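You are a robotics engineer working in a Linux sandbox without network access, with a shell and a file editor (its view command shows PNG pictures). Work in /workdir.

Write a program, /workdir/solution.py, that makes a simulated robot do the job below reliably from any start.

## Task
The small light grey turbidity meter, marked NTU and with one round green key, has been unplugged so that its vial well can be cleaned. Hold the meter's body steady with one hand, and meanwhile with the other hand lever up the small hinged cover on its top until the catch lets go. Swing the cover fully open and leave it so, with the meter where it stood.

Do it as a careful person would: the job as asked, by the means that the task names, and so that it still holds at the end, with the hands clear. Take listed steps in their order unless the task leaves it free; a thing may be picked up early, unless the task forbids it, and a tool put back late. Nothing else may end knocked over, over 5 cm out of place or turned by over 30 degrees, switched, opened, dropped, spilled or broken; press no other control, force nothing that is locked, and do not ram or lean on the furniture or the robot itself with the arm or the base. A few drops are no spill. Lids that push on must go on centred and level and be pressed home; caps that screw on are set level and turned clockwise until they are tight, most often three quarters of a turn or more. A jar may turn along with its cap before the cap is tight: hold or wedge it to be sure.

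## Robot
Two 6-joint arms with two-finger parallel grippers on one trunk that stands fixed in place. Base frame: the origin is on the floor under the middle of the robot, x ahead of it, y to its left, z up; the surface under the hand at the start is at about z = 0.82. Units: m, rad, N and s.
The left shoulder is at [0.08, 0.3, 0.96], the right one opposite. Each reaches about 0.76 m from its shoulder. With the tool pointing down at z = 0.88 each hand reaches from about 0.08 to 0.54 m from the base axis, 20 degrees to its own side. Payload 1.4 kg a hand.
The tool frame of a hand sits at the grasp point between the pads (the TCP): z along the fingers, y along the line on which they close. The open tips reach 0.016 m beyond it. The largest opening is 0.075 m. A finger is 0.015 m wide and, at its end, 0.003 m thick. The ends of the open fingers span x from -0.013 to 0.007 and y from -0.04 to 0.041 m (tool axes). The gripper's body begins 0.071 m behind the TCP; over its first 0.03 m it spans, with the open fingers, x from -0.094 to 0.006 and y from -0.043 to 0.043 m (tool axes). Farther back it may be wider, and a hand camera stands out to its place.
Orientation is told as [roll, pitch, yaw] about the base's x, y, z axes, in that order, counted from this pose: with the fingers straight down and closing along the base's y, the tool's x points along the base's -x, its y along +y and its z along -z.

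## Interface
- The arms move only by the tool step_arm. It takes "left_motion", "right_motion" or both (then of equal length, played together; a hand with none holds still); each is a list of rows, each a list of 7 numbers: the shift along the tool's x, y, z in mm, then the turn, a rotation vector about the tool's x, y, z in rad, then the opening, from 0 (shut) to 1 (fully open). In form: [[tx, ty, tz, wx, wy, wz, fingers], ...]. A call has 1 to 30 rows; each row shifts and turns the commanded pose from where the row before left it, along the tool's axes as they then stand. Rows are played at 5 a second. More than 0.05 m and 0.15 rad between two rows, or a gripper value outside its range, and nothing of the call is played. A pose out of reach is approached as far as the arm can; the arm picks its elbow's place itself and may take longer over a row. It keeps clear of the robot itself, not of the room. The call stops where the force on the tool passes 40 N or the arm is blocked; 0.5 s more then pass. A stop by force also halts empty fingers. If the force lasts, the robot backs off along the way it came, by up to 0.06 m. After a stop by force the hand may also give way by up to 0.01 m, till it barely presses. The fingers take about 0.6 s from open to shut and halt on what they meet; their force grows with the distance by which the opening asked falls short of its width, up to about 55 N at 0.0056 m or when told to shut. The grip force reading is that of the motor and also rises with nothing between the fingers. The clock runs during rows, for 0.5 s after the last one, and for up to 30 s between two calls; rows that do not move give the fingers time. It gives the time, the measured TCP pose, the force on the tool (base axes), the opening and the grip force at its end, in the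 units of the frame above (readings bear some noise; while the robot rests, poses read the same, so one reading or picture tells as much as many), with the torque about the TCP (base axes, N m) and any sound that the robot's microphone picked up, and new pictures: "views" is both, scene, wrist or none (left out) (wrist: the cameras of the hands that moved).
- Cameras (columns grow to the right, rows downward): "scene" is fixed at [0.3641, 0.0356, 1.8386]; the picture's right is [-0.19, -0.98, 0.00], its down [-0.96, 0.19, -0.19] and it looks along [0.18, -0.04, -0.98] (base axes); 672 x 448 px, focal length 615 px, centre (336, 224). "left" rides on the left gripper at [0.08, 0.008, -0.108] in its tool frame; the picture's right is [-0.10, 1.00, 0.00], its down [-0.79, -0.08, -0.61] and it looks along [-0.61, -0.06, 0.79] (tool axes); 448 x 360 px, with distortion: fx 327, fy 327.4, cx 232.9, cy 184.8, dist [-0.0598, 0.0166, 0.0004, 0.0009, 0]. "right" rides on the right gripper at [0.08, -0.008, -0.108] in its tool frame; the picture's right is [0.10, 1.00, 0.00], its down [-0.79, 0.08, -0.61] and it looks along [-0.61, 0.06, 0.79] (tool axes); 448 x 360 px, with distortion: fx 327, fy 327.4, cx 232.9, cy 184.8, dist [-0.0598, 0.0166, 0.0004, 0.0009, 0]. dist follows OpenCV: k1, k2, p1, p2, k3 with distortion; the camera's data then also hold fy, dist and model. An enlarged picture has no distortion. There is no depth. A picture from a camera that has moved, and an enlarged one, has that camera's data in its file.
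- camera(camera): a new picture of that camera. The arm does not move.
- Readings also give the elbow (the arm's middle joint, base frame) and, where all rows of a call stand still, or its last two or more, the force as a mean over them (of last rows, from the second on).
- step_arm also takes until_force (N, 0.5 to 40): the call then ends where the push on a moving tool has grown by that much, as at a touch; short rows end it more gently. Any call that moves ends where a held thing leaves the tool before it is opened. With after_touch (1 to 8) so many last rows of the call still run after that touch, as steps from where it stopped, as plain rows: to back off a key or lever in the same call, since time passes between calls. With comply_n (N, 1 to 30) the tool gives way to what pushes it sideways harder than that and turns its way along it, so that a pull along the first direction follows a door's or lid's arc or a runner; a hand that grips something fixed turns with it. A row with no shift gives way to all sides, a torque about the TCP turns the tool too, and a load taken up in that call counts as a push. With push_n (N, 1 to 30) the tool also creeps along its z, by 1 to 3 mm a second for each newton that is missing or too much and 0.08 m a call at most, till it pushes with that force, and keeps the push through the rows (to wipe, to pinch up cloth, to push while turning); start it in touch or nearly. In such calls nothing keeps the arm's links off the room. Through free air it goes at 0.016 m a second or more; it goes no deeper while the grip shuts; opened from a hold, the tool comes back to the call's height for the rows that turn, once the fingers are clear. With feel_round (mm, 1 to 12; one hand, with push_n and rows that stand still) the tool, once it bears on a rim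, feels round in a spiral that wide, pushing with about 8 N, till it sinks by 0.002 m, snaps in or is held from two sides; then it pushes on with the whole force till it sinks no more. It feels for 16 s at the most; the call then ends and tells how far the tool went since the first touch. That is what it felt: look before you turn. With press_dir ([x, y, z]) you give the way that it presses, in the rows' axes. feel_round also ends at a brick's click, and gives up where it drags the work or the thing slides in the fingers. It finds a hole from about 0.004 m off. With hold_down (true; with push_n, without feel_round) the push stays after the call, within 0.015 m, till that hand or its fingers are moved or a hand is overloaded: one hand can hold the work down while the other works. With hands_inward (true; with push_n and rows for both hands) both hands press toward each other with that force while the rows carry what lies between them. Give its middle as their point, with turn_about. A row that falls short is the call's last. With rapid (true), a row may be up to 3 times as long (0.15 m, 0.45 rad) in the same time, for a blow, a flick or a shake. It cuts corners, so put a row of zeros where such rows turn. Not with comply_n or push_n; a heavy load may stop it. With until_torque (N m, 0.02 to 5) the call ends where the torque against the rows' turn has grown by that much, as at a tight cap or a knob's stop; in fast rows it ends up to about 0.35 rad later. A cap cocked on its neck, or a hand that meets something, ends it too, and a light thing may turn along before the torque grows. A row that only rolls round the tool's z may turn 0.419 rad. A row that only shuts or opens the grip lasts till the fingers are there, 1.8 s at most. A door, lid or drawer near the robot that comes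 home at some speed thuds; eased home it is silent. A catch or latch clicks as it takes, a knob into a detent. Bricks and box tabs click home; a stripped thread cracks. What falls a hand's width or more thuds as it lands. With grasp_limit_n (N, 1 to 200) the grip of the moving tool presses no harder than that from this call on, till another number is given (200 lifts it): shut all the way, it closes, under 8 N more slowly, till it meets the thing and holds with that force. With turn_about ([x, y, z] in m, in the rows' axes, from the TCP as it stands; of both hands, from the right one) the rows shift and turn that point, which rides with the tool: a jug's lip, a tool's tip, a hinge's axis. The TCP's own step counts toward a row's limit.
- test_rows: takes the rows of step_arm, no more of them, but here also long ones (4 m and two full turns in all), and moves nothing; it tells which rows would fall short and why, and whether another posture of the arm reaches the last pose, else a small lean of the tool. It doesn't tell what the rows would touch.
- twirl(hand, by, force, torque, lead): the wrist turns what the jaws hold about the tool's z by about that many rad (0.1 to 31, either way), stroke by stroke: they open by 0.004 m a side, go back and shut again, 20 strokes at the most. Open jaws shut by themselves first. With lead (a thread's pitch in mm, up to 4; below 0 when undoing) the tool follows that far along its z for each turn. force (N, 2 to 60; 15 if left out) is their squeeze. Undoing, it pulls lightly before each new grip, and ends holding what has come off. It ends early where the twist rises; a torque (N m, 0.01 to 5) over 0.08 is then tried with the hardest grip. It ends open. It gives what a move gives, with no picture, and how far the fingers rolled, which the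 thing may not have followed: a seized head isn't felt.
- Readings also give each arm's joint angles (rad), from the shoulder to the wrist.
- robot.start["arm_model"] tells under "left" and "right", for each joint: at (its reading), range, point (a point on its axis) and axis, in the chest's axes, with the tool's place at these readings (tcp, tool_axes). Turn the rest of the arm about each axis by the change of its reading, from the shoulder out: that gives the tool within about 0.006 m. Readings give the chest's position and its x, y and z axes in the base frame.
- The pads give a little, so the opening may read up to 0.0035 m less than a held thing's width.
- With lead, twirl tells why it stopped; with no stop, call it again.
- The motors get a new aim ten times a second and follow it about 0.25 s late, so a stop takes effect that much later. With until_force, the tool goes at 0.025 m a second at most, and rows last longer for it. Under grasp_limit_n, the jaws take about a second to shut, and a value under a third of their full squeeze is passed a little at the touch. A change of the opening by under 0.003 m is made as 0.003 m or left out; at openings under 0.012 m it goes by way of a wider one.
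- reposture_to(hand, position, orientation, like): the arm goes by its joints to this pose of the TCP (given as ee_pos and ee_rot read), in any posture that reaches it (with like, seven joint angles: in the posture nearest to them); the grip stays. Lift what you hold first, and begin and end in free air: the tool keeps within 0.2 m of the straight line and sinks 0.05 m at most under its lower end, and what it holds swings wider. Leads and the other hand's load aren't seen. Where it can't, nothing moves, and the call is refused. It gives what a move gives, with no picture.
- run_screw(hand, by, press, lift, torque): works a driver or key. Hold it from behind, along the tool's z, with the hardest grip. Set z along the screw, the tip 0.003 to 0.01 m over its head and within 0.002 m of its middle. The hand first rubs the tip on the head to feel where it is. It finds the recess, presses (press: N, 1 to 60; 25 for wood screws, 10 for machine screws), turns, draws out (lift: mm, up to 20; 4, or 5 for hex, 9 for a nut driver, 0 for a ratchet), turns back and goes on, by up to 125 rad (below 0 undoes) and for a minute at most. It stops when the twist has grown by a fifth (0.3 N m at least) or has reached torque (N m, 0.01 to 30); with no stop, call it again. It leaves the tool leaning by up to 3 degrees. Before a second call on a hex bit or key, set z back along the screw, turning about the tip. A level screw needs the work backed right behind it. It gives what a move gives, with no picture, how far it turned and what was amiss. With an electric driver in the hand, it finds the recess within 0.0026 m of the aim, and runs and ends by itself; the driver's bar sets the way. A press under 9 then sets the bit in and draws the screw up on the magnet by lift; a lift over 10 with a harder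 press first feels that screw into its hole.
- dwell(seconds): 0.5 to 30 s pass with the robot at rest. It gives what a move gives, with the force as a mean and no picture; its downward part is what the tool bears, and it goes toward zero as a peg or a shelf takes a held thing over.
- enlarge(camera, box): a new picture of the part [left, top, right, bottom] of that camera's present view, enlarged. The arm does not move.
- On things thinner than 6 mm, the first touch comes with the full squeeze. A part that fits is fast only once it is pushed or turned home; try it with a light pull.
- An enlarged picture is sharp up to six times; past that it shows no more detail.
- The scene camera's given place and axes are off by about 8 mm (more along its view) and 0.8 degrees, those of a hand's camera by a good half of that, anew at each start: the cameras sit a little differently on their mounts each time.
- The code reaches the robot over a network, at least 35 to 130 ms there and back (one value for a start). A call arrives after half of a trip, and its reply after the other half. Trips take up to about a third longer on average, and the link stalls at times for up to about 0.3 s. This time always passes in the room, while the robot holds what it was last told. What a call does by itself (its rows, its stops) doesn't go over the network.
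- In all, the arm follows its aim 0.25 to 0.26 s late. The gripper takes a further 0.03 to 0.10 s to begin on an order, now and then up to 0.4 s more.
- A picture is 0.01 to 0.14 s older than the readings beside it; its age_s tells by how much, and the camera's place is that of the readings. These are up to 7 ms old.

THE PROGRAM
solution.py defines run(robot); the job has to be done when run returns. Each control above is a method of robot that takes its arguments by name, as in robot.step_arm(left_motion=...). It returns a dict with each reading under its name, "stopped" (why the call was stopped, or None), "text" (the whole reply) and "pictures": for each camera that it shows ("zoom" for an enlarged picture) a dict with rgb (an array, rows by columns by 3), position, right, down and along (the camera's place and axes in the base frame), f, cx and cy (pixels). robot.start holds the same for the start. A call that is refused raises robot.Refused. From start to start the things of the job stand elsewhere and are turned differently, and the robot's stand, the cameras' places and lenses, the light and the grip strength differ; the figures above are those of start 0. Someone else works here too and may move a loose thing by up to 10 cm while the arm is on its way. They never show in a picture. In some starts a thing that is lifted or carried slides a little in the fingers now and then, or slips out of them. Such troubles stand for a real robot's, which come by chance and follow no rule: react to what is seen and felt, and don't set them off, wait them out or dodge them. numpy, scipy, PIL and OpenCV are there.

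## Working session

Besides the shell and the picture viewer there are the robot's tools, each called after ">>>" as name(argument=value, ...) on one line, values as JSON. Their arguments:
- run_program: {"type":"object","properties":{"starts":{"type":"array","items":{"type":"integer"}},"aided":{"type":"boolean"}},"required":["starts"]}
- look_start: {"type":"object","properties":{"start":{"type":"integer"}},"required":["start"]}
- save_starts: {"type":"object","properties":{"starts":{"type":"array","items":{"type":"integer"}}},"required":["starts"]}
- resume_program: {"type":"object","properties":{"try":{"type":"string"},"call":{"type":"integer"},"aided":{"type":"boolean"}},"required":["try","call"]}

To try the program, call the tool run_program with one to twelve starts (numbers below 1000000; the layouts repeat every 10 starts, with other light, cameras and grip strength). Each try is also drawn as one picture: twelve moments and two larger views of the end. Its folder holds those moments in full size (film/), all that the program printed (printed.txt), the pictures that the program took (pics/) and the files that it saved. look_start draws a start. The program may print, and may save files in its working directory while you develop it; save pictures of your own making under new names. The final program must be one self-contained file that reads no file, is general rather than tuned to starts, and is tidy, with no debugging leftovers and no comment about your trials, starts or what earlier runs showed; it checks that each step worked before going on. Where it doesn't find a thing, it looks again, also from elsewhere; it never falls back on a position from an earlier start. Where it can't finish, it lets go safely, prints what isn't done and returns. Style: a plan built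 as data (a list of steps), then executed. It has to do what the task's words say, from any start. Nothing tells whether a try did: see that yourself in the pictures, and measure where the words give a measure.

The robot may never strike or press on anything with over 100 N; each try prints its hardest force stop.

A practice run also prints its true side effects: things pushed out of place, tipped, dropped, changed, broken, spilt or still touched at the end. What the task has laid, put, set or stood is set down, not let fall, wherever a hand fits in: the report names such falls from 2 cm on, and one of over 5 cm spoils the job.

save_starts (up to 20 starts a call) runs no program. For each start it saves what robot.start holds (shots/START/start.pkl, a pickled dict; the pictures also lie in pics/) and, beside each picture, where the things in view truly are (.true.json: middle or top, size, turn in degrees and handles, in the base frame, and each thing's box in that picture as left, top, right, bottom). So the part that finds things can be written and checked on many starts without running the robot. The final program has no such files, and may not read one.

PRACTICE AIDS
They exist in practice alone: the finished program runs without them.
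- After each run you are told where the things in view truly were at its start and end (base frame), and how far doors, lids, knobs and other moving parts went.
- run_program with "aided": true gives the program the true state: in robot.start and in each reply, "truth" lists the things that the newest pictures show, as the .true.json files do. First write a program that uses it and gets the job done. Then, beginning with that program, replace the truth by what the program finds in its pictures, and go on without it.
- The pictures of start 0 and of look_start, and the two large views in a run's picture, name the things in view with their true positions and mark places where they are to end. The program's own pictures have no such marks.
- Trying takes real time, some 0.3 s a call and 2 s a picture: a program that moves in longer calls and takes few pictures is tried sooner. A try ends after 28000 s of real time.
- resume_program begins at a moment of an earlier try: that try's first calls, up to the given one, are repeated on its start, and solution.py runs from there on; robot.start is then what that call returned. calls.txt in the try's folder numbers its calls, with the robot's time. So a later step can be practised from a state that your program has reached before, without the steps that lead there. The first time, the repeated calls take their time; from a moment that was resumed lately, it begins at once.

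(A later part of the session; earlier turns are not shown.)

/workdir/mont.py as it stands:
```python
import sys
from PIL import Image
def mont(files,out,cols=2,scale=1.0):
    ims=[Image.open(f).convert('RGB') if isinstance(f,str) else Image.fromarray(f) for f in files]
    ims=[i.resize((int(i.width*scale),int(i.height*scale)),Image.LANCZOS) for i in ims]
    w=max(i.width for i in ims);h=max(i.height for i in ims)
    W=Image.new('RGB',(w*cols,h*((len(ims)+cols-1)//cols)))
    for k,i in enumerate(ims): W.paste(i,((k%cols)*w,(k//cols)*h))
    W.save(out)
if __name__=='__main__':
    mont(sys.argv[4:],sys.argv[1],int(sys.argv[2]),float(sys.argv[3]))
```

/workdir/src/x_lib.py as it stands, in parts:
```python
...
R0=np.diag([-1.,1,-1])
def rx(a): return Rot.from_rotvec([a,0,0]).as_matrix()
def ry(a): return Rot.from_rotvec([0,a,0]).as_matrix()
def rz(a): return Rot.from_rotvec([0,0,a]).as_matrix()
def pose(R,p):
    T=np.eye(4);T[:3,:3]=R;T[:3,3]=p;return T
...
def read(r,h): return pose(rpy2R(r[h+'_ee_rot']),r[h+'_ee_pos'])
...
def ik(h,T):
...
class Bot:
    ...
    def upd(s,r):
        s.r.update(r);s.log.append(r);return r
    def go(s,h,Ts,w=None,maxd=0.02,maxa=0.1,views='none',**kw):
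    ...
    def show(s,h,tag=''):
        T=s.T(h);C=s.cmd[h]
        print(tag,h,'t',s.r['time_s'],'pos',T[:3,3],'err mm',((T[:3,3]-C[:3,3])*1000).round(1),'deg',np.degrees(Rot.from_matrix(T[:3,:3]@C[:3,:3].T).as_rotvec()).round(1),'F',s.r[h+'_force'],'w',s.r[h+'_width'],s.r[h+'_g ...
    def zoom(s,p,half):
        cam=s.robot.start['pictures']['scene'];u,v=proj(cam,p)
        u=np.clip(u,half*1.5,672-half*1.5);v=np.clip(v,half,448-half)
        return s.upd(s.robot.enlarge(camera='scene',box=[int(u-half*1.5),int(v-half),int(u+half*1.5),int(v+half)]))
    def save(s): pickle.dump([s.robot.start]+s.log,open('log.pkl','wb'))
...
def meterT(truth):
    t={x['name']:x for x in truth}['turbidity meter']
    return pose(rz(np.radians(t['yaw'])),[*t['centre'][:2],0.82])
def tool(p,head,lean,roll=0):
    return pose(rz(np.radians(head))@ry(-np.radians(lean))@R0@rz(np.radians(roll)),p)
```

```bash
cd /workdir; cat > src/e2.py <<'E'
def lid(r):
    t={x['name']:x for x in r.get('truth',[])}
    m=t.get('turbidity meter',{})
    return t.get('turbidity meter lid',{}).get('now'),m.get('centre'),m.get('yaw'),m.get('tilt')
def grip_pose(th,phi,psi,flip,depth=0.006):
    th,phi,psi=np.radians([th,phi,psi])
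    R=rx(-th);P=np.array([0,.097,.089]);bar=P+R@(np.array([0,.04,.146])-P)
    R=rx(-phi)@ry(psi)@rz(flip*np.pi)@R0
    return pose(R,bar-R@np.array([-0.005,0,depth]))
def settle(b,h,T,n=2,views='none'):
    for i in range(n):
        C=b.cmd[h].copy();C[:3,3]+=T[:3,3]-b.T(h)[:3,3];b.go(h,C,views=views if i==n-1 else 'none')
        print('   settle',((b.T(h)[:3,3]-T[:3,3])*1000).round(1))
def rel(b,h,A,B,**kw):
    C=b.cmd[h];D=pose(B[:3,:3]@A[:3,:3].T@C[:3,:3],C[:3,3]+B[:3,3]-A[:3,3]);return b.go(h,D,**kw)
def run(robot):
    b=Bot(robot);M=meterT(robot.start['truth'])
    for h in ('left','right'):
        b.upd(robot.step_arm(**{h+'_motion':[[0,0,0,0,0,0,0]]}));b.w[h]=0
        T=b.T(h);T[2,3]=1.03;b.go(h,T)
    p=(M@[-.07,-.04,.071,1])[:3]
    H=tool(p,38,30);H[:3,3]-=0.016*H[:3,2];A=H.copy();A[2,3]+=0.1
    b.go('right',A);settle(b,'right',A,1,'wrist')
    B=H.copy();B[2,3]+=0.015;rel(b,'right',A,B);settle(b,'right',B,1,'wrist');b.show('right')
    d=(b.T('right')[:3,:3].T@[0,0,-1]).tolist()
    r=b.upd(robot.step_arm(right_motion=[[0,0,0,0,0,0,0]]*15,push_n=12,hold_down=True,press_dir=d,views='both'));b.show('right');print(r['text'][-400:],lid(r),H[:3,3])
    h='left';G=M@grip_pose(0,0,-50,0);print(ik(h,G));A=G.copy();A[:3,3]-=0.06*G[:3,2]
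    b.go(h,A,w=0.5);settle(b,h,A,1,'wrist');rel(b,h,A,G);settle(b,h,G,1,'wrist')
    b.w[h]=0;r=b.upd(robot.step_arm(left_motion=[[0,0,0,0,0,0,0]],grasp_limit_n=25,views='both'));b.show(h);print(lid(r))
    for th in (3,6,9,12,16,20,30,40):
        N=M@grip_pose(th,th*.9,-50,0);r=rel(b,h,G,N,views='scene',maxd=.005,maxa=.06);G=N
        print(th,lid(r),((b.T(h)[:3,3]-G[:3,3])*1000).round(1),r['left_force'],r['left_width'],r['right_force'],r['right_ee_pos'],[l for l in r['text'].split('\n') if not l.startswith(('left','right','chest','time'))])
    b.w[h]=.5;r=b.upd(robot.step_arm(left_motion=[[0,0,0,0,0,0,.5]]*8,views='both'));print('open',lid(r))
    A=G.copy();A[:3,3]-=0.06*G[:3,2];r=rel(b,h,G,A,views='both');print('back',lid(r),[l for l in r['text'].split('\n') if not l.startswith(('left','right','chest','time'))])
    robot.dwell(seconds=5);print(lid(robot.camera(camera='scene')))
    b.save()
E
cat src/x_lib.py src/e2.py > solution.py
```

```text
(no output)
```

>>> run_program(starts=[3], aided=true)

```text
start 3: the program ran to its end; ended at 44 s after 26 calls; force stops 0; side effects: dispenser was pushed out of place; turbid is still touched; picture: runs/005_start3/film.png
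truly, at the start (base frame, m): turbidity meter middle [0.503, 0.051, 0.862], turned 23.0 degrees; turbidity meter lid middle [0.481, 0.103, 0.933], turned to -0.0 degrees (shut 0.0, open 90.0); cuvette middle [0.33, 0.297, 0.849], turned -113.0 degrees; cuvette middle [0.33, 0.323, 0.849], turned -84.0 degrees; cuvette middle [0.33, 0.27, 0.849], turned -113.0 degrees; cuvette rack middle [0.33, 0.27, 0.831], turned -90.0 degrees; extraction flask middle [0.31, -0.31, 0.873], turned -90.0 degrees; cuvette middle [0.33, 0.244, 0.849], turned -89.0 degrees; turbidity meter plug middle [0.5, 0.228, 0.85], turned 17.0 degrees; bottle-top dispenser middle [0.536, -0.21, 0.97], turned -90.0 degrees; turbidity meter cord middle [0.522, 0.146, 0.851]; spectrophotometer wavelength dial middle [0.518, 0.475, 0.953], turned to 0.0 degrees (shut 0.0, open 270.0); centrifuge cupboard left drawer middle [0.441, -0.35, 0.67], slid to 0.0 (shut 0.0, open 0.39); bottle-top dispenser volume dial middle [0.57, -0.248, 1.063], turned to 90.0 degrees (shut 0.0, open 180.0); spectrophotometer power key middle [0.597, 0.45, 0.97], slid to -0.0 (shut 0.0, open 0.002); photometry cupboard left drawer middle [0.441, 0.45, 0.67], slid to 0.0 (shut 0.0, open 0.39)
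truly, at the end (base frame, m): turbidity meter middle [0.503, 0.051, 0.862], turned 23.0 degrees; turbidity meter lid middle [0.481, 0.103, 0.933], turned to -0.0 degrees (shut 0.0, open 90.0); turbidity meter power key middle [0.503, -0.05, 0.874], slid to -0.0 (shut 0.0, open 0.002); turbidity meter read key middle [0.577, -0.018, 0.874], slid to -0.0 (shut 0.0, open 0.002); bottle-top dispenser middle [0.521, -0.148, 0.97], turned -149.0 degrees; turbidity meter cord middle [0.523, 0.145, 0.851]; turbidity meter plug middle [0.502, 0.227, 0.853], turned 19.0 degrees; bottle-top dispenser volume dial middle [0.506, -0.198, 1.063], turned to 90.0 degrees (shut 0.0, open 180.0); photometry cupboard right drawer middle [0.441, 0.05, 0.67], slid to 0.0 (shut 0.0, open 0.39); cuvette rack middle [0.33, 0.27, 0.831], turned -90.0 degrees; cuvette middle [0.33, 0.323, 0.849], turned -84.0 degrees; bottle-top dispenser plunger middle [0.539, -0.178, 1.165], slid to -0.0 (shut 0.0, open 0.035); extraction flask middle [0.31, -0.31, 0.873], turned -90.0 degrees; spectrophotometer wavelength dial middle [0.518, 0.475, 0.953], turned to 0.0 degrees (shut 0.0, open 270.0); spectrophotometer power key middle [0.597, 0.45, 0.97], slid to -0.0 (shut 0.0, open 0.002)
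truly, parts that move: turbidity meter lid turns from 0 (shut) to 90 (open) degrees: -0 at the start, -0 to -0 on the way, -0 at the end; spectrophotometer wavelength dial turns from 0 (shut) to 270 (open) degrees: 0 at the start, 0 to 0 on the way, 0 at the end; centrifuge cupboard left drawer slides from 0 (shut) to 390 (open) mm: 0 at the start, 0 to 0 on the way, 0 at the end; bottle-top dispenser volume dial turns from 0 (shut) to 180 (open) degrees: 90 at the start, 90 to 90 on the way, 90 at the end; spectrophotometer power key slides from 0 (shut) to 2 (open) mm: -0 at the start, -0 to -0 on the way, -0 at the end; photometry cupboard left drawer slides from 0 (shut) to 390 (open) mm: 0 at the start, 0 to 0 on the way, 0 at the end; turbidity meter power key slides from 0 (shut) to 2 (open) mm: -0 at the start, -0 to -0 on the way, -0 at the end; bottle-top dispenser plunger slides from 0 (shut) to 35 (open) mm: -0 at the start, -0 to -0 on the way, -0 at the end
   settle [0.8 1.6 0.9]
   settle [-1.   0.9 -5.7]
 right t 13.9 pos [ 0.4469 -0.0172  0.9142] err mm [ -0.2  -1.9 -16.4] deg [-0.1 -0.5 -0.2] F [3.9, 2.4, 2.0] w 0.0 39.5
 right t 17.6 pos [ 0.4468 -0.0168  0.9057] err mm [ -0.3  -1.5 -24.9] deg [ 0.7 -1.6 -0.3] F [-0.7, -0.4, 11.8] w 0.0 40.3
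_still pressing with: 12
right_wrist_torque: [-0.06, 0.16, -0.01]
right_width: 0.0
right_gripper_force: 40.3
right_joint angles: [0.632, 0.494, 0.0, 1.553, 0.539, 1.562, -0.028]
right_elbow: [0.177, -0.214, 1.1921]
right joints allow a turn about the tool's z of: [2.094, -2.094]
chest position: [-0.0004, -0.0002, 0.9601]
chest axes: [[1.0, 0.0, 0.0003], [0.0, 1.0, 0.0001], [-0.0003, -0.0001, 1.0]] (-0.0, [0.503, 0.051, 0.862], 23.0, 0) [ 0.4479 -0.0181  0.9049]
[0.6574 0.4211 1.5109 0.6812 2.3021 0.8525]
   settle [ -0.3  10.6 -11.9]
   settle [-28.2  -8.2  22.2]
 left t 25.9 pos [0.4589 0.0695 0.9874] err mm [-52.1  -9.9  28.9] deg [-2.  -1.4 -2.1] F [-7.2, 0.7, 1.6] w 0.0 39.8
(-0.0, [0.503, 0.051, 0.862], 23.0, 0)
3 (-0.0, [0.503, 0.051, 0.862], 23.0, 0) [-15.2 -23.   16.7] [0.0, -6.1, 3.8] 0.0 [-2.3, -3.4, 14.7] [0.4499, -0.0175, 0.9045] ['the left forearm leant on something, up to 8 N']
6 (-0.0, [0.503, 0.051, 0.862], 23.0, 0) [-13.2 -13.8  10.2] [4.4, -5.1, 2.6] 0.0 [-2.4, -3.5, 14.0] [0.4498, -0.0174, 0.9046] ['the left forearm leant on something, up to 10 N']
9 (-0.0, [0.503, 0.051, 0.862], 23.0, 0) [-12.7 -13.8   5.9] [2.5, -3.2, 0.7] 0.0 [-1.6, -3.8, 13.5] [0.4498, -0.0172, 0.9045] ['the left forearm leant on something, up to 6 N']
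12 (-0.0, [0.503, 0.051, 0.862], 23.0, 0) [-14.9  -4.9  -1.7] [3.1, -3.3, 0.7] 0.0 [-1.8, -3.4, 13.3] [0.4497, -0.0172, 0.9045] []
16 (-0.0, [0.503, 0.051, 0.862], 23.0, 0) [-17.6  -3.8  -3.7] [5.4, -4.9, 1.0] 0.0 [-3.2, -2.5, 13.2] [0.4497, -0.0172, 0.9045] []
20 (-0.0, [0.503, 0.051, 0.862], 23.0, 0) [-17.2  -3.6  -3.9] [2.0, -3.5, 2.2] 0.0 [-2.6, -2.7, 13.2] [0.4497, -0.0172, 0.9045] []
30 (-0.0, [0.503, 0.051, 0.862], 23.0, 0) [-18.5  -4.4  -4. ] [4.3, -4.3, 1.8] 0.0 [-2.0, -2.5, 13.8] [0.4497, -0.0172, 0.9045] []
40 (-0.0, [0.503, 0.051, 0.862], 23.0, 0) [-17.   -4.5  -3.5] [6.2, -3.5, 1.0] 0.0 [-1.8, -3.6, 13.4] [0.4497, -0.0172, 0.9045] []
open (-0.0, [0.503, 0.051, 0.862], 23.0, 0)
back (-0.0, [0.503, 0.051, 0.862], 23.0, 0) []
(-0.0, [0.503, 0.051, 0.862], 23.0, 0)
```

View /workdir/runs/005_start3/film.png

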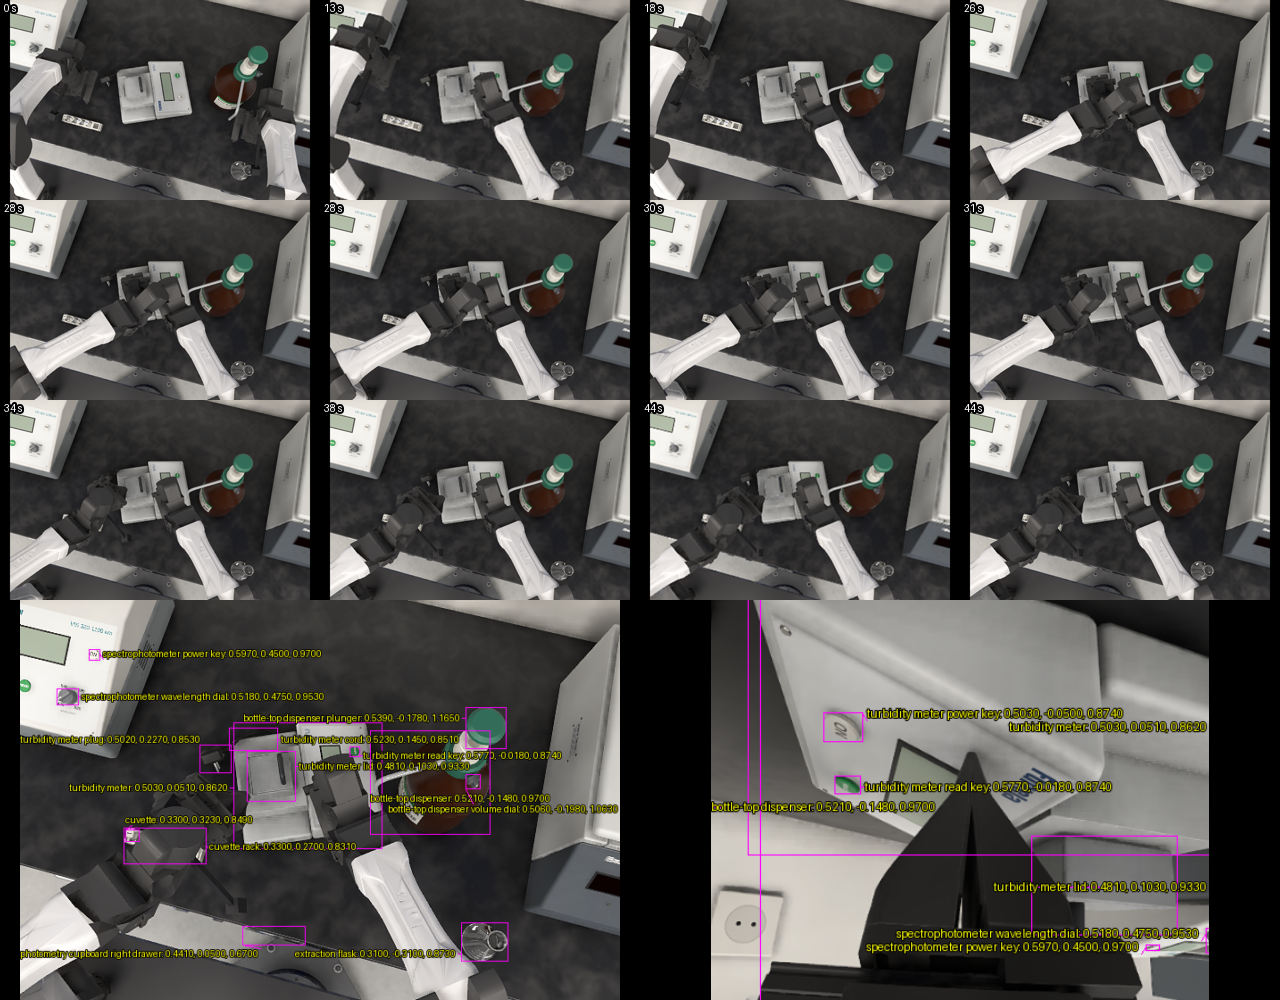

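```bash
cd /workdir; python3 - <<'E'
s=open('src/e2.py').read()
s=s[:s.index('def run(')]+'''
def extra(r): return [l for l in r['text'].split('\\n') if not l.startswith(('left','right','chest','time'))]
def run(robot):
    b=Bot(robot);M=meterT(robot.start['truth']);h='left'
    T=b.T(h);T[2,3]=1.03;b.go(h,T,w=.5)
    gp=lambda th:M@grip_pose(th,th*.8,-30,0)
    G=gp(0);print(ik(h,G));A=G.copy();A[:3,3]-=0.06*G[:3,2]
    b.go(h,A,w=0.5);settle(b,h,A,1,'wrist');rel(b,h,A,G);settle(b,h,G,2,'wrist')
    b.w[h]=0;r=b.upd(robot.step_arm(left_motion=[[0,0,0,0,0,0,0]],grasp_limit_n=25,views='both'));b.show(h);print(lid(r))
    for th in (3,6,9,12,16,20,25,30,40):
        N=gp(th);r=rel(b,h,G,N,views='scene',maxd=.005,maxa=.06);G=N
        print(th,lid(r),((b.T(h)[:3,3]-G[:3,3])*1000).round(1),r['left_force'],r['left_width'],extra(r))
    b.w[h]=.5;r=b.upd(robot.step_arm(left_motion=[[0,0,0,0,0,0,.5]]*8,views='both'));print('open',lid(r),extra(r))
    A=G.copy();A[:3,3]-=0.06*G[:3,2];r=rel(b,h,G,A,views='both');print('back',lid(r),extra(r))
    robot.dwell(seconds=5);print(lid(robot.camera(camera='scene')))
    b.save()
'''
open('src/e3.py','w').write(s)
E
cat src/x_lib.py src/e3.py > solution.py
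```

```text
(no output)
```

>>> run_program(starts=[3], aided=true)

```text
start 3: the program ran to its end; ended at 30 s after 20 calls; force stops 0; side effects: none; picture: runs/006_start3/film.png
truly, at the start (base frame, m): turbidity meter middle [0.503, 0.051, 0.862], turned 23.0 degrees; turbidity meter lid middle [0.481, 0.103, 0.933], turned to -0.0 degrees (shut 0.0, open 90.0); cuvette middle [0.33, 0.297, 0.849], turned -113.0 degrees; cuvette middle [0.33, 0.323, 0.849], turned -84.0 degrees; cuvette middle [0.33, 0.27, 0.849], turned -113.0 degrees; cuvette rack middle [0.33, 0.27, 0.831], turned -90.0 degrees; extraction flask middle [0.31, -0.31, 0.873], turned -90.0 degrees; cuvette middle [0.33, 0.244, 0.849], turned -89.0 degrees; turbidity meter plug middle [0.5, 0.228, 0.85], turned 17.0 degrees; bottle-top dispenser middle [0.536, -0.21, 0.97], turned -90.0 degrees; turbidity meter cord middle [0.522, 0.146, 0.851]; spectrophotometer wavelength dial middle [0.518, 0.475, 0.953], turned to 0.0 degrees (shut 0.0, open 270.0); centrifuge cupboard left drawer middle [0.441, -0.35, 0.67], slid to 0.0 (shut 0.0, open 0.39); bottle-top dispenser volume dial middle [0.57, -0.248, 1.063], turned to 90.0 degrees (shut 0.0, open 180.0); spectrophotometer power key middle [0.597, 0.45, 0.97], slid to -0.0 (shut 0.0, open 0.002); photometry cupboard left drawer middle [0.441, 0.45, 0.67], slid to 0.0 (shut 0.0, open 0.39)
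truly, at the end (base frame, m): turbidity meter middle [0.503, 0.051, 0.862], turned 23.0 degrees; turbidity meter lid middle [0.473, 0.12, 0.951], turned to 31.7 degrees (shut 0.0, open 90.0); extraction flask middle [0.31, -0.31, 0.873], turned -90.0 degrees; bottle-top dispenser middle [0.536, -0.21, 0.97], turned -90.0 degrees; turbidity meter cord middle [0.522, 0.146, 0.851]; turbidity meter plug middle [0.5, 0.228, 0.85], turned 17.0 degrees; cuvette middle [0.33, 0.244, 0.849], turned -89.0 degrees; centrifuge cupboard left drawer middle [0.441, -0.35, 0.67], slid to 0.0 (shut 0.0, open 0.39); cuvette middle [0.33, 0.27, 0.849], turned -113.0 degrees; bottle-top dispenser volume dial middle [0.57, -0.248, 1.063], turned to 90.0 degrees (shut 0.0, open 180.0); cuvette rack middle [0.33, 0.27, 0.831], turned -90.0 degrees; cuvette middle [0.33, 0.297, 0.849], turned -113.0 degrees; turbidity meter power key middle [0.503, -0.05, 0.874], slid to -0.0 (shut 0.0, open 0.002); turbidity meter read key middle [0.577, -0.018, 0.874], slid to -0.0 (shut 0.0, open 0.002); bench centrifuge middle [0.606, -0.55, 0.93], turned -90.0 degrees; bottle-top dispenser plunger middle [0.57, -0.21, 1.165], slid to -0.0 (shut 0.0, open 0.035)
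truly, parts that move: turbidity meter lid turns from 0 (shut) to 90 (open) degrees: -0 at the start, -0 to 31.7 on the way, 31.7 at the end; spectrophotometer wavelength dial turns from 0 (shut) to 270 (open) degrees: 0 at the start, 0 to 0 on the way, 0 at the end; centrifuge cupboard left drawer slides from 0 (shut) to 390 (open) mm: 0 at the start, 0 to 0 on the way, 0 at the end; bottle-top dispenser volume dial turns from 0 (shut) to 180 (open) degrees: 90 at the start, 90 to 90 on the way, 90 at the end; spectrophotometer power key slides from 0 (shut) to 2 (open) mm: -0 at the start, -0 to -0 on the way, -0 at the end; photometry cupboard left drawer slides from 0 (shut) to 390 (open) mm: 0 at the start, 0 to 0 on the way, 0 at the end; turbidity meter power key slides from 0 (shut) to 2 (open) mm: -0 at the start, -0 to -0 on the way, -0 at the end; turbidity meter read key slides from 0 (shut) to 2 (open) mm: -0 at the start, -0 to -0 on the way, -0 at the end
[0.5503 0.6076 1.0918 1.119  1.9902 0.8824]
   settle [-0.3 -0.5  0.2]
   settle [-0.   0.3 -1.6]
   settle [-0.   0.3 -2.5]
 left t 11.2 pos [0.48   0.0858 0.9654] err mm [ -2.8   1.  -16.5] deg [ 0.3 -0.3 -0.4] F [-1.6, 0.6, 1.0] w 0.0086 34.7
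(-0.0, [0.503, 0.051, 0.862], 23.0, 0)
3 (1.0, [0.503, 0.051, 0.862], 23.0, 0) [ 1.  -0.1 -4.9] [8.3, -5.4, 5.4] 0.0086 []
6 (2.7, [0.503, 0.051, 0.862], 23.0, 0) [ 1.5 -1.3 -5.7] [3.9, -3.9, 2.6] 0.0086 []
9 (5.3, [0.503, 0.051, 0.862], 23.0, 0) [ 1.8 -2.2 -5.7] [5.1, -4.5, 3.3] 0.0086 []
12 (7.4, [0.503, 0.051, 0.862], 23.0, 0) [ 2.3 -3.  -6.1] [4.7, -4.3, 3.3] 0.0086 []
16 (11.1, [0.503, 0.051, 0.862], 23.0, 0) [ 2.8 -4.  -5.9] [4.9, -5.1, 3.3] 0.0086 []
20 (13.9, [0.503, 0.051, 0.862], 23.0, 0) [ 3.4 -5.5 -5.9] [1.0, -2.1, 0.1] 0.0086 []
25 (18.2, [0.503, 0.051, 0.862], 23.0, 0) [ 4.  -6.9 -5.5] [4.2, -4.3, 2.5] 0.0086 []
30 (22.8, [0.503, 0.051, 0.862], 23.0, 0) [ 4.2 -7.6 -4.7] [4.2, -4.5, 0.6] 0.0086 []
40 (31.7, [0.503, 0.051, 0.862], 23.0, 0) [ 4.8 -9.8 -3. ] [4.3, -3.8, 1.5] 0.0086 []
open (31.7, [0.503, 0.051, 0.862], 23.0, 0) []
back (31.7, [0.503, 0.051, 0.862], 23.0, 0) []
(31.7, [0.503, 0.051, 0.862], 23.0, 0)
```

```bash
cd /workdir
python3 - <<'E'
s=open('src/e3.py').read()
s=s.replace("(3,6,9,12,16,20,25,30,40)","(20,40,60,70,80,90,95,100,105,110)").replace("th*.8,-30","th*.75,-30")
s=s.replace("    robot.dwell(seconds=5)","""    b.zoom((M@[0,.09,.12,1])[:3],45)
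    T=b.T(h);T[2,3]+=.1;b.go(h,T)
    for P in (tool((M@[-.02,-.0,.17,1])[:3],-10,25,60),tool((M@[-.05,.02,.2,1])[:3],-20,20,30)):
        print(ik(h,P));b.go(h,P,w=1,views='wrist');b.upd(robot.enlarge(camera='left',box=[0,0,448,300]))
    robot.dwell(seconds=1)""")
open('src/e4.py','w').write(s)
E
cat src/x_lib.py src/e4.py > solution.py
```

```text
(no output)
```

>>> run_program(starts=[13], aided=true)

```text
start 13: the program ran to its end; ended at 37 s after 27 calls; force stops 0; side effects: none; picture: runs/007_start13/film.png
truly, at the start (base frame, m): turbidity meter middle [0.503, 0.051, 0.862], turned 23.0 degrees; turbidity meter lid middle [0.481, 0.103, 0.933], turned to -0.0 degrees (shut 0.0, open 90.0); cuvette middle [0.33, 0.297, 0.849], turned -113.0 degrees; cuvette middle [0.33, 0.323, 0.849], turned -84.0 degrees; cuvette middle [0.33, 0.27, 0.849], turned -113.0 degrees; cuvette rack middle [0.33, 0.27, 0.831], turned -90.0 degrees; extraction flask middle [0.31, -0.31, 0.873], turned -90.0 degrees; cuvette middle [0.33, 0.244, 0.849], turned -89.0 degrees; turbidity meter plug middle [0.5, 0.228, 0.85], turned 17.0 degrees; bottle-top dispenser middle [0.536, -0.21, 0.97], turned -90.0 degrees; turbidity meter cord middle [0.522, 0.146, 0.851]; spectrophotometer wavelength dial middle [0.518, 0.475, 0.953], turned to 0.0 degrees (shut 0.0, open 270.0); bottle-top dispenser volume dial middle [0.57, -0.248, 1.063], turned to 90.0 degrees (shut 0.0, open 180.0); spectrophotometer power key middle [0.597, 0.45, 0.97], slid to -0.0 (shut 0.0, open 0.002); turbidity meter power key middle [0.503, -0.05, 0.874], slid to -0.0 (shut 0.0, open 0.002); bench centrifuge middle [0.606, -0.55, 0.93], turned -90.0 degrees
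truly, at the end (base frame, m): turbidity meter middle [0.503, 0.051, 0.862], turned 23.0 degrees; turbidity meter lid middle [0.481, 0.103, 0.933], turned to -0.0 degrees (shut 0.0, open 90.0); extraction flask middle [0.31, -0.31, 0.873], turned -90.0 degrees; turbidity meter power key middle [0.503, -0.05, 0.874], slid to -0.0 (shut 0.0, open 0.002); turbidity meter read key middle [0.577, -0.018, 0.874], slid to -0.0 (shut 0.0, open 0.002); turbidity meter cord middle [0.523, 0.145, 0.851]; bottle-top dispenser middle [0.536, -0.21, 0.97], turned -90.0 degrees; turbidity meter plug middle [0.502, 0.227, 0.853], turned 18.0 degrees; bottle-top dispenser volume dial middle [0.57, -0.248, 1.063], turned to 90.0 degrees (shut 0.0, open 180.0); cuvette middle [0.33, 0.27, 0.849], turned -113.0 degrees; cuvette rack middle [0.33, 0.27, 0.831], turned -90.0 degrees; cuvette middle [0.33, 0.297, 0.849], turned -113.0 degrees; bench centrifuge middle [0.606, -0.55, 0.93], turned -90.0 degrees; bottle-top dispenser plunger middle [0.57, -0.21, 1.165], slid to -0.0 (shut 0.0, open 0.035); cuvette middle [0.33, 0.323, 0.849], turned -84.0 degrees; bench centrifuge lid middle [0.649, -0.55, 1.054], turned to -0.0 degrees (shut 0.0, open 88.0)
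truly, parts that move: turbidity meter lid turns from 0 (shut) to 90 (open) degrees: -0 at the start, -0 to 90 on the way, -0 at the end; spectrophotometer wavelength dial turns from 0 (shut) to 270 (open) degrees: 0 at the start, 0 to 0 on the way, 0 at the end; bottle-top dispenser volume dial turns from 0 (shut) to 180 (open) degrees: 90 at the start, 90 to 90 on the way, 90 at the end; spectrophotometer power key slides from 0 (shut) to 2 (open) mm: -0 at the start, -0 to -0 on the way, -0 at the end; turbidity meter power key slides from 0 (shut) to 2 (open) mm: -0 at the start, -0 to -0 on the way, -0 at the end; turbidity meter read key slides from 0 (shut) to 2 (open) mm: -0 at the start, -0 to -0 on the way, -0 at the end; bottle-top dispenser plunger slides from 0 (shut) to 35 (open) mm: -0 at the start, -0 to -0 on the way, -0 at the end; bench centrifuge lid turns from 0 (shut) to 88 (open) degrees: -0 at the start, -0 to -0 on the way, -0 at the end
[0.5503 0.6076 1.0918 1.119  1.9902 0.8824]
   settle [ 0.9 -0.4  0.9]
   settle [-0.   0.4 -4. ]
   settle [ 0.5  0.  -1.4]
 left t 10.7 pos [0.4801 0.0865 0.9662] err mm [ -2.3   1.1 -17.5] deg [ 0.6 -0.2 -0.2] F [-0.6, 0.7, 0.6] w 0.0086 34.9
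(0.0, [0.503, 0.051, 0.862], 23.0, 0)
20 (14.1, [0.503, 0.051, 0.862], 23.0, 0) [ 3.  -5.4 -5.1] [5.8, -5.5, 2.3] 0.0086 []
40 (31.6, [0.503, 0.051, 0.862], 23.0, 0) [ 4.6 -9.7 -2.2] [7.4, -5.5, 1.5] 0.0086 []
60 (51.5, [0.503, 0.051, 0.862], 23.0, 0) [ 3.7 -9.6  2.4] [5.9, -2.6, -0.2] 0.0086 []
70 (61.5, [0.503, 0.051, 0.862], 23.0, 0) [ 2.7 -9.2  4.7] [5.2, -3.4, 1.7] 0.0086 []
80 (72.1, [0.503, 0.051, 0.862], 23.0, 0) [ 1.1 -7.5  5.8] [4.2, -1.8, 2.1] 0.0086 []
90 (81.8, [0.503, 0.051, 0.862], 23.0, 0) [ 0.2 -6.6  7.6] [2.8, -1.0, 3.2] 0.0086 []
95 (86.5, [0.503, 0.051, 0.862], 23.0, 0) [-0.1 -6.1  7.8] [-1.5, -0.6, 5.5] 0.0086 []
100 (90.0, [0.503, 0.051, 0.862], 23.0, 0) [-0.1 -6.6  9.7] [-2.9, -1.4, 6.9] 0.0086 []
105 (90.0, [0.503, 0.051, 0.862], 23.0, 0) [  1.  -10.2  14.7] [-0.2, -5.3, 7.9] 0.0086 []
110 (90.0, [0.503, 0.051, 0.862], 23.0, 0) [  2.  -12.4  20.2] [2.2, -7.5, 8.3] 0.0086 []
open (90.0, [0.503, 0.051, 0.862], 23.0, 0) []
back (90.0, [0.503, 0.051, 0.862], 23.0, 0) []
[ 0.6595  0.7128  0.8634  1.1741  1.7691 -0.6017]
[ 0.6296  0.7036  0.7091  1.3925  1.6656 -0.2592]
(-0.0, [0.503, 0.051, 0.862], 23.0, 0)
```

```bash
cd /workdir; R=runs/007_start13; ls $R/pics | grep png | tr '\n' ' '; python3 mont.py /tmp/a.png 3 0.7 $R/pics/*_zoom.png $(ls $R/pics/*_left.png | tail -4 | head -3)
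```

```text
000_left.png 000_right.png 000_scene.png 004_left.png 007_left.png 008_left.png 008_scene.png 009_scene.png 010_scene.png 011_scene.png 012_scene.png 013_scene.png 014_scene.png 015_scene.png 016_scene.png 017_scene.png 018_scene.png 019_left.png 019_scene.png 020_left.png 020_scene.png 021_zoom.png 023_left.png 025_zoom.png 026_left.png 027_zoom.png 029_scene.png 
```

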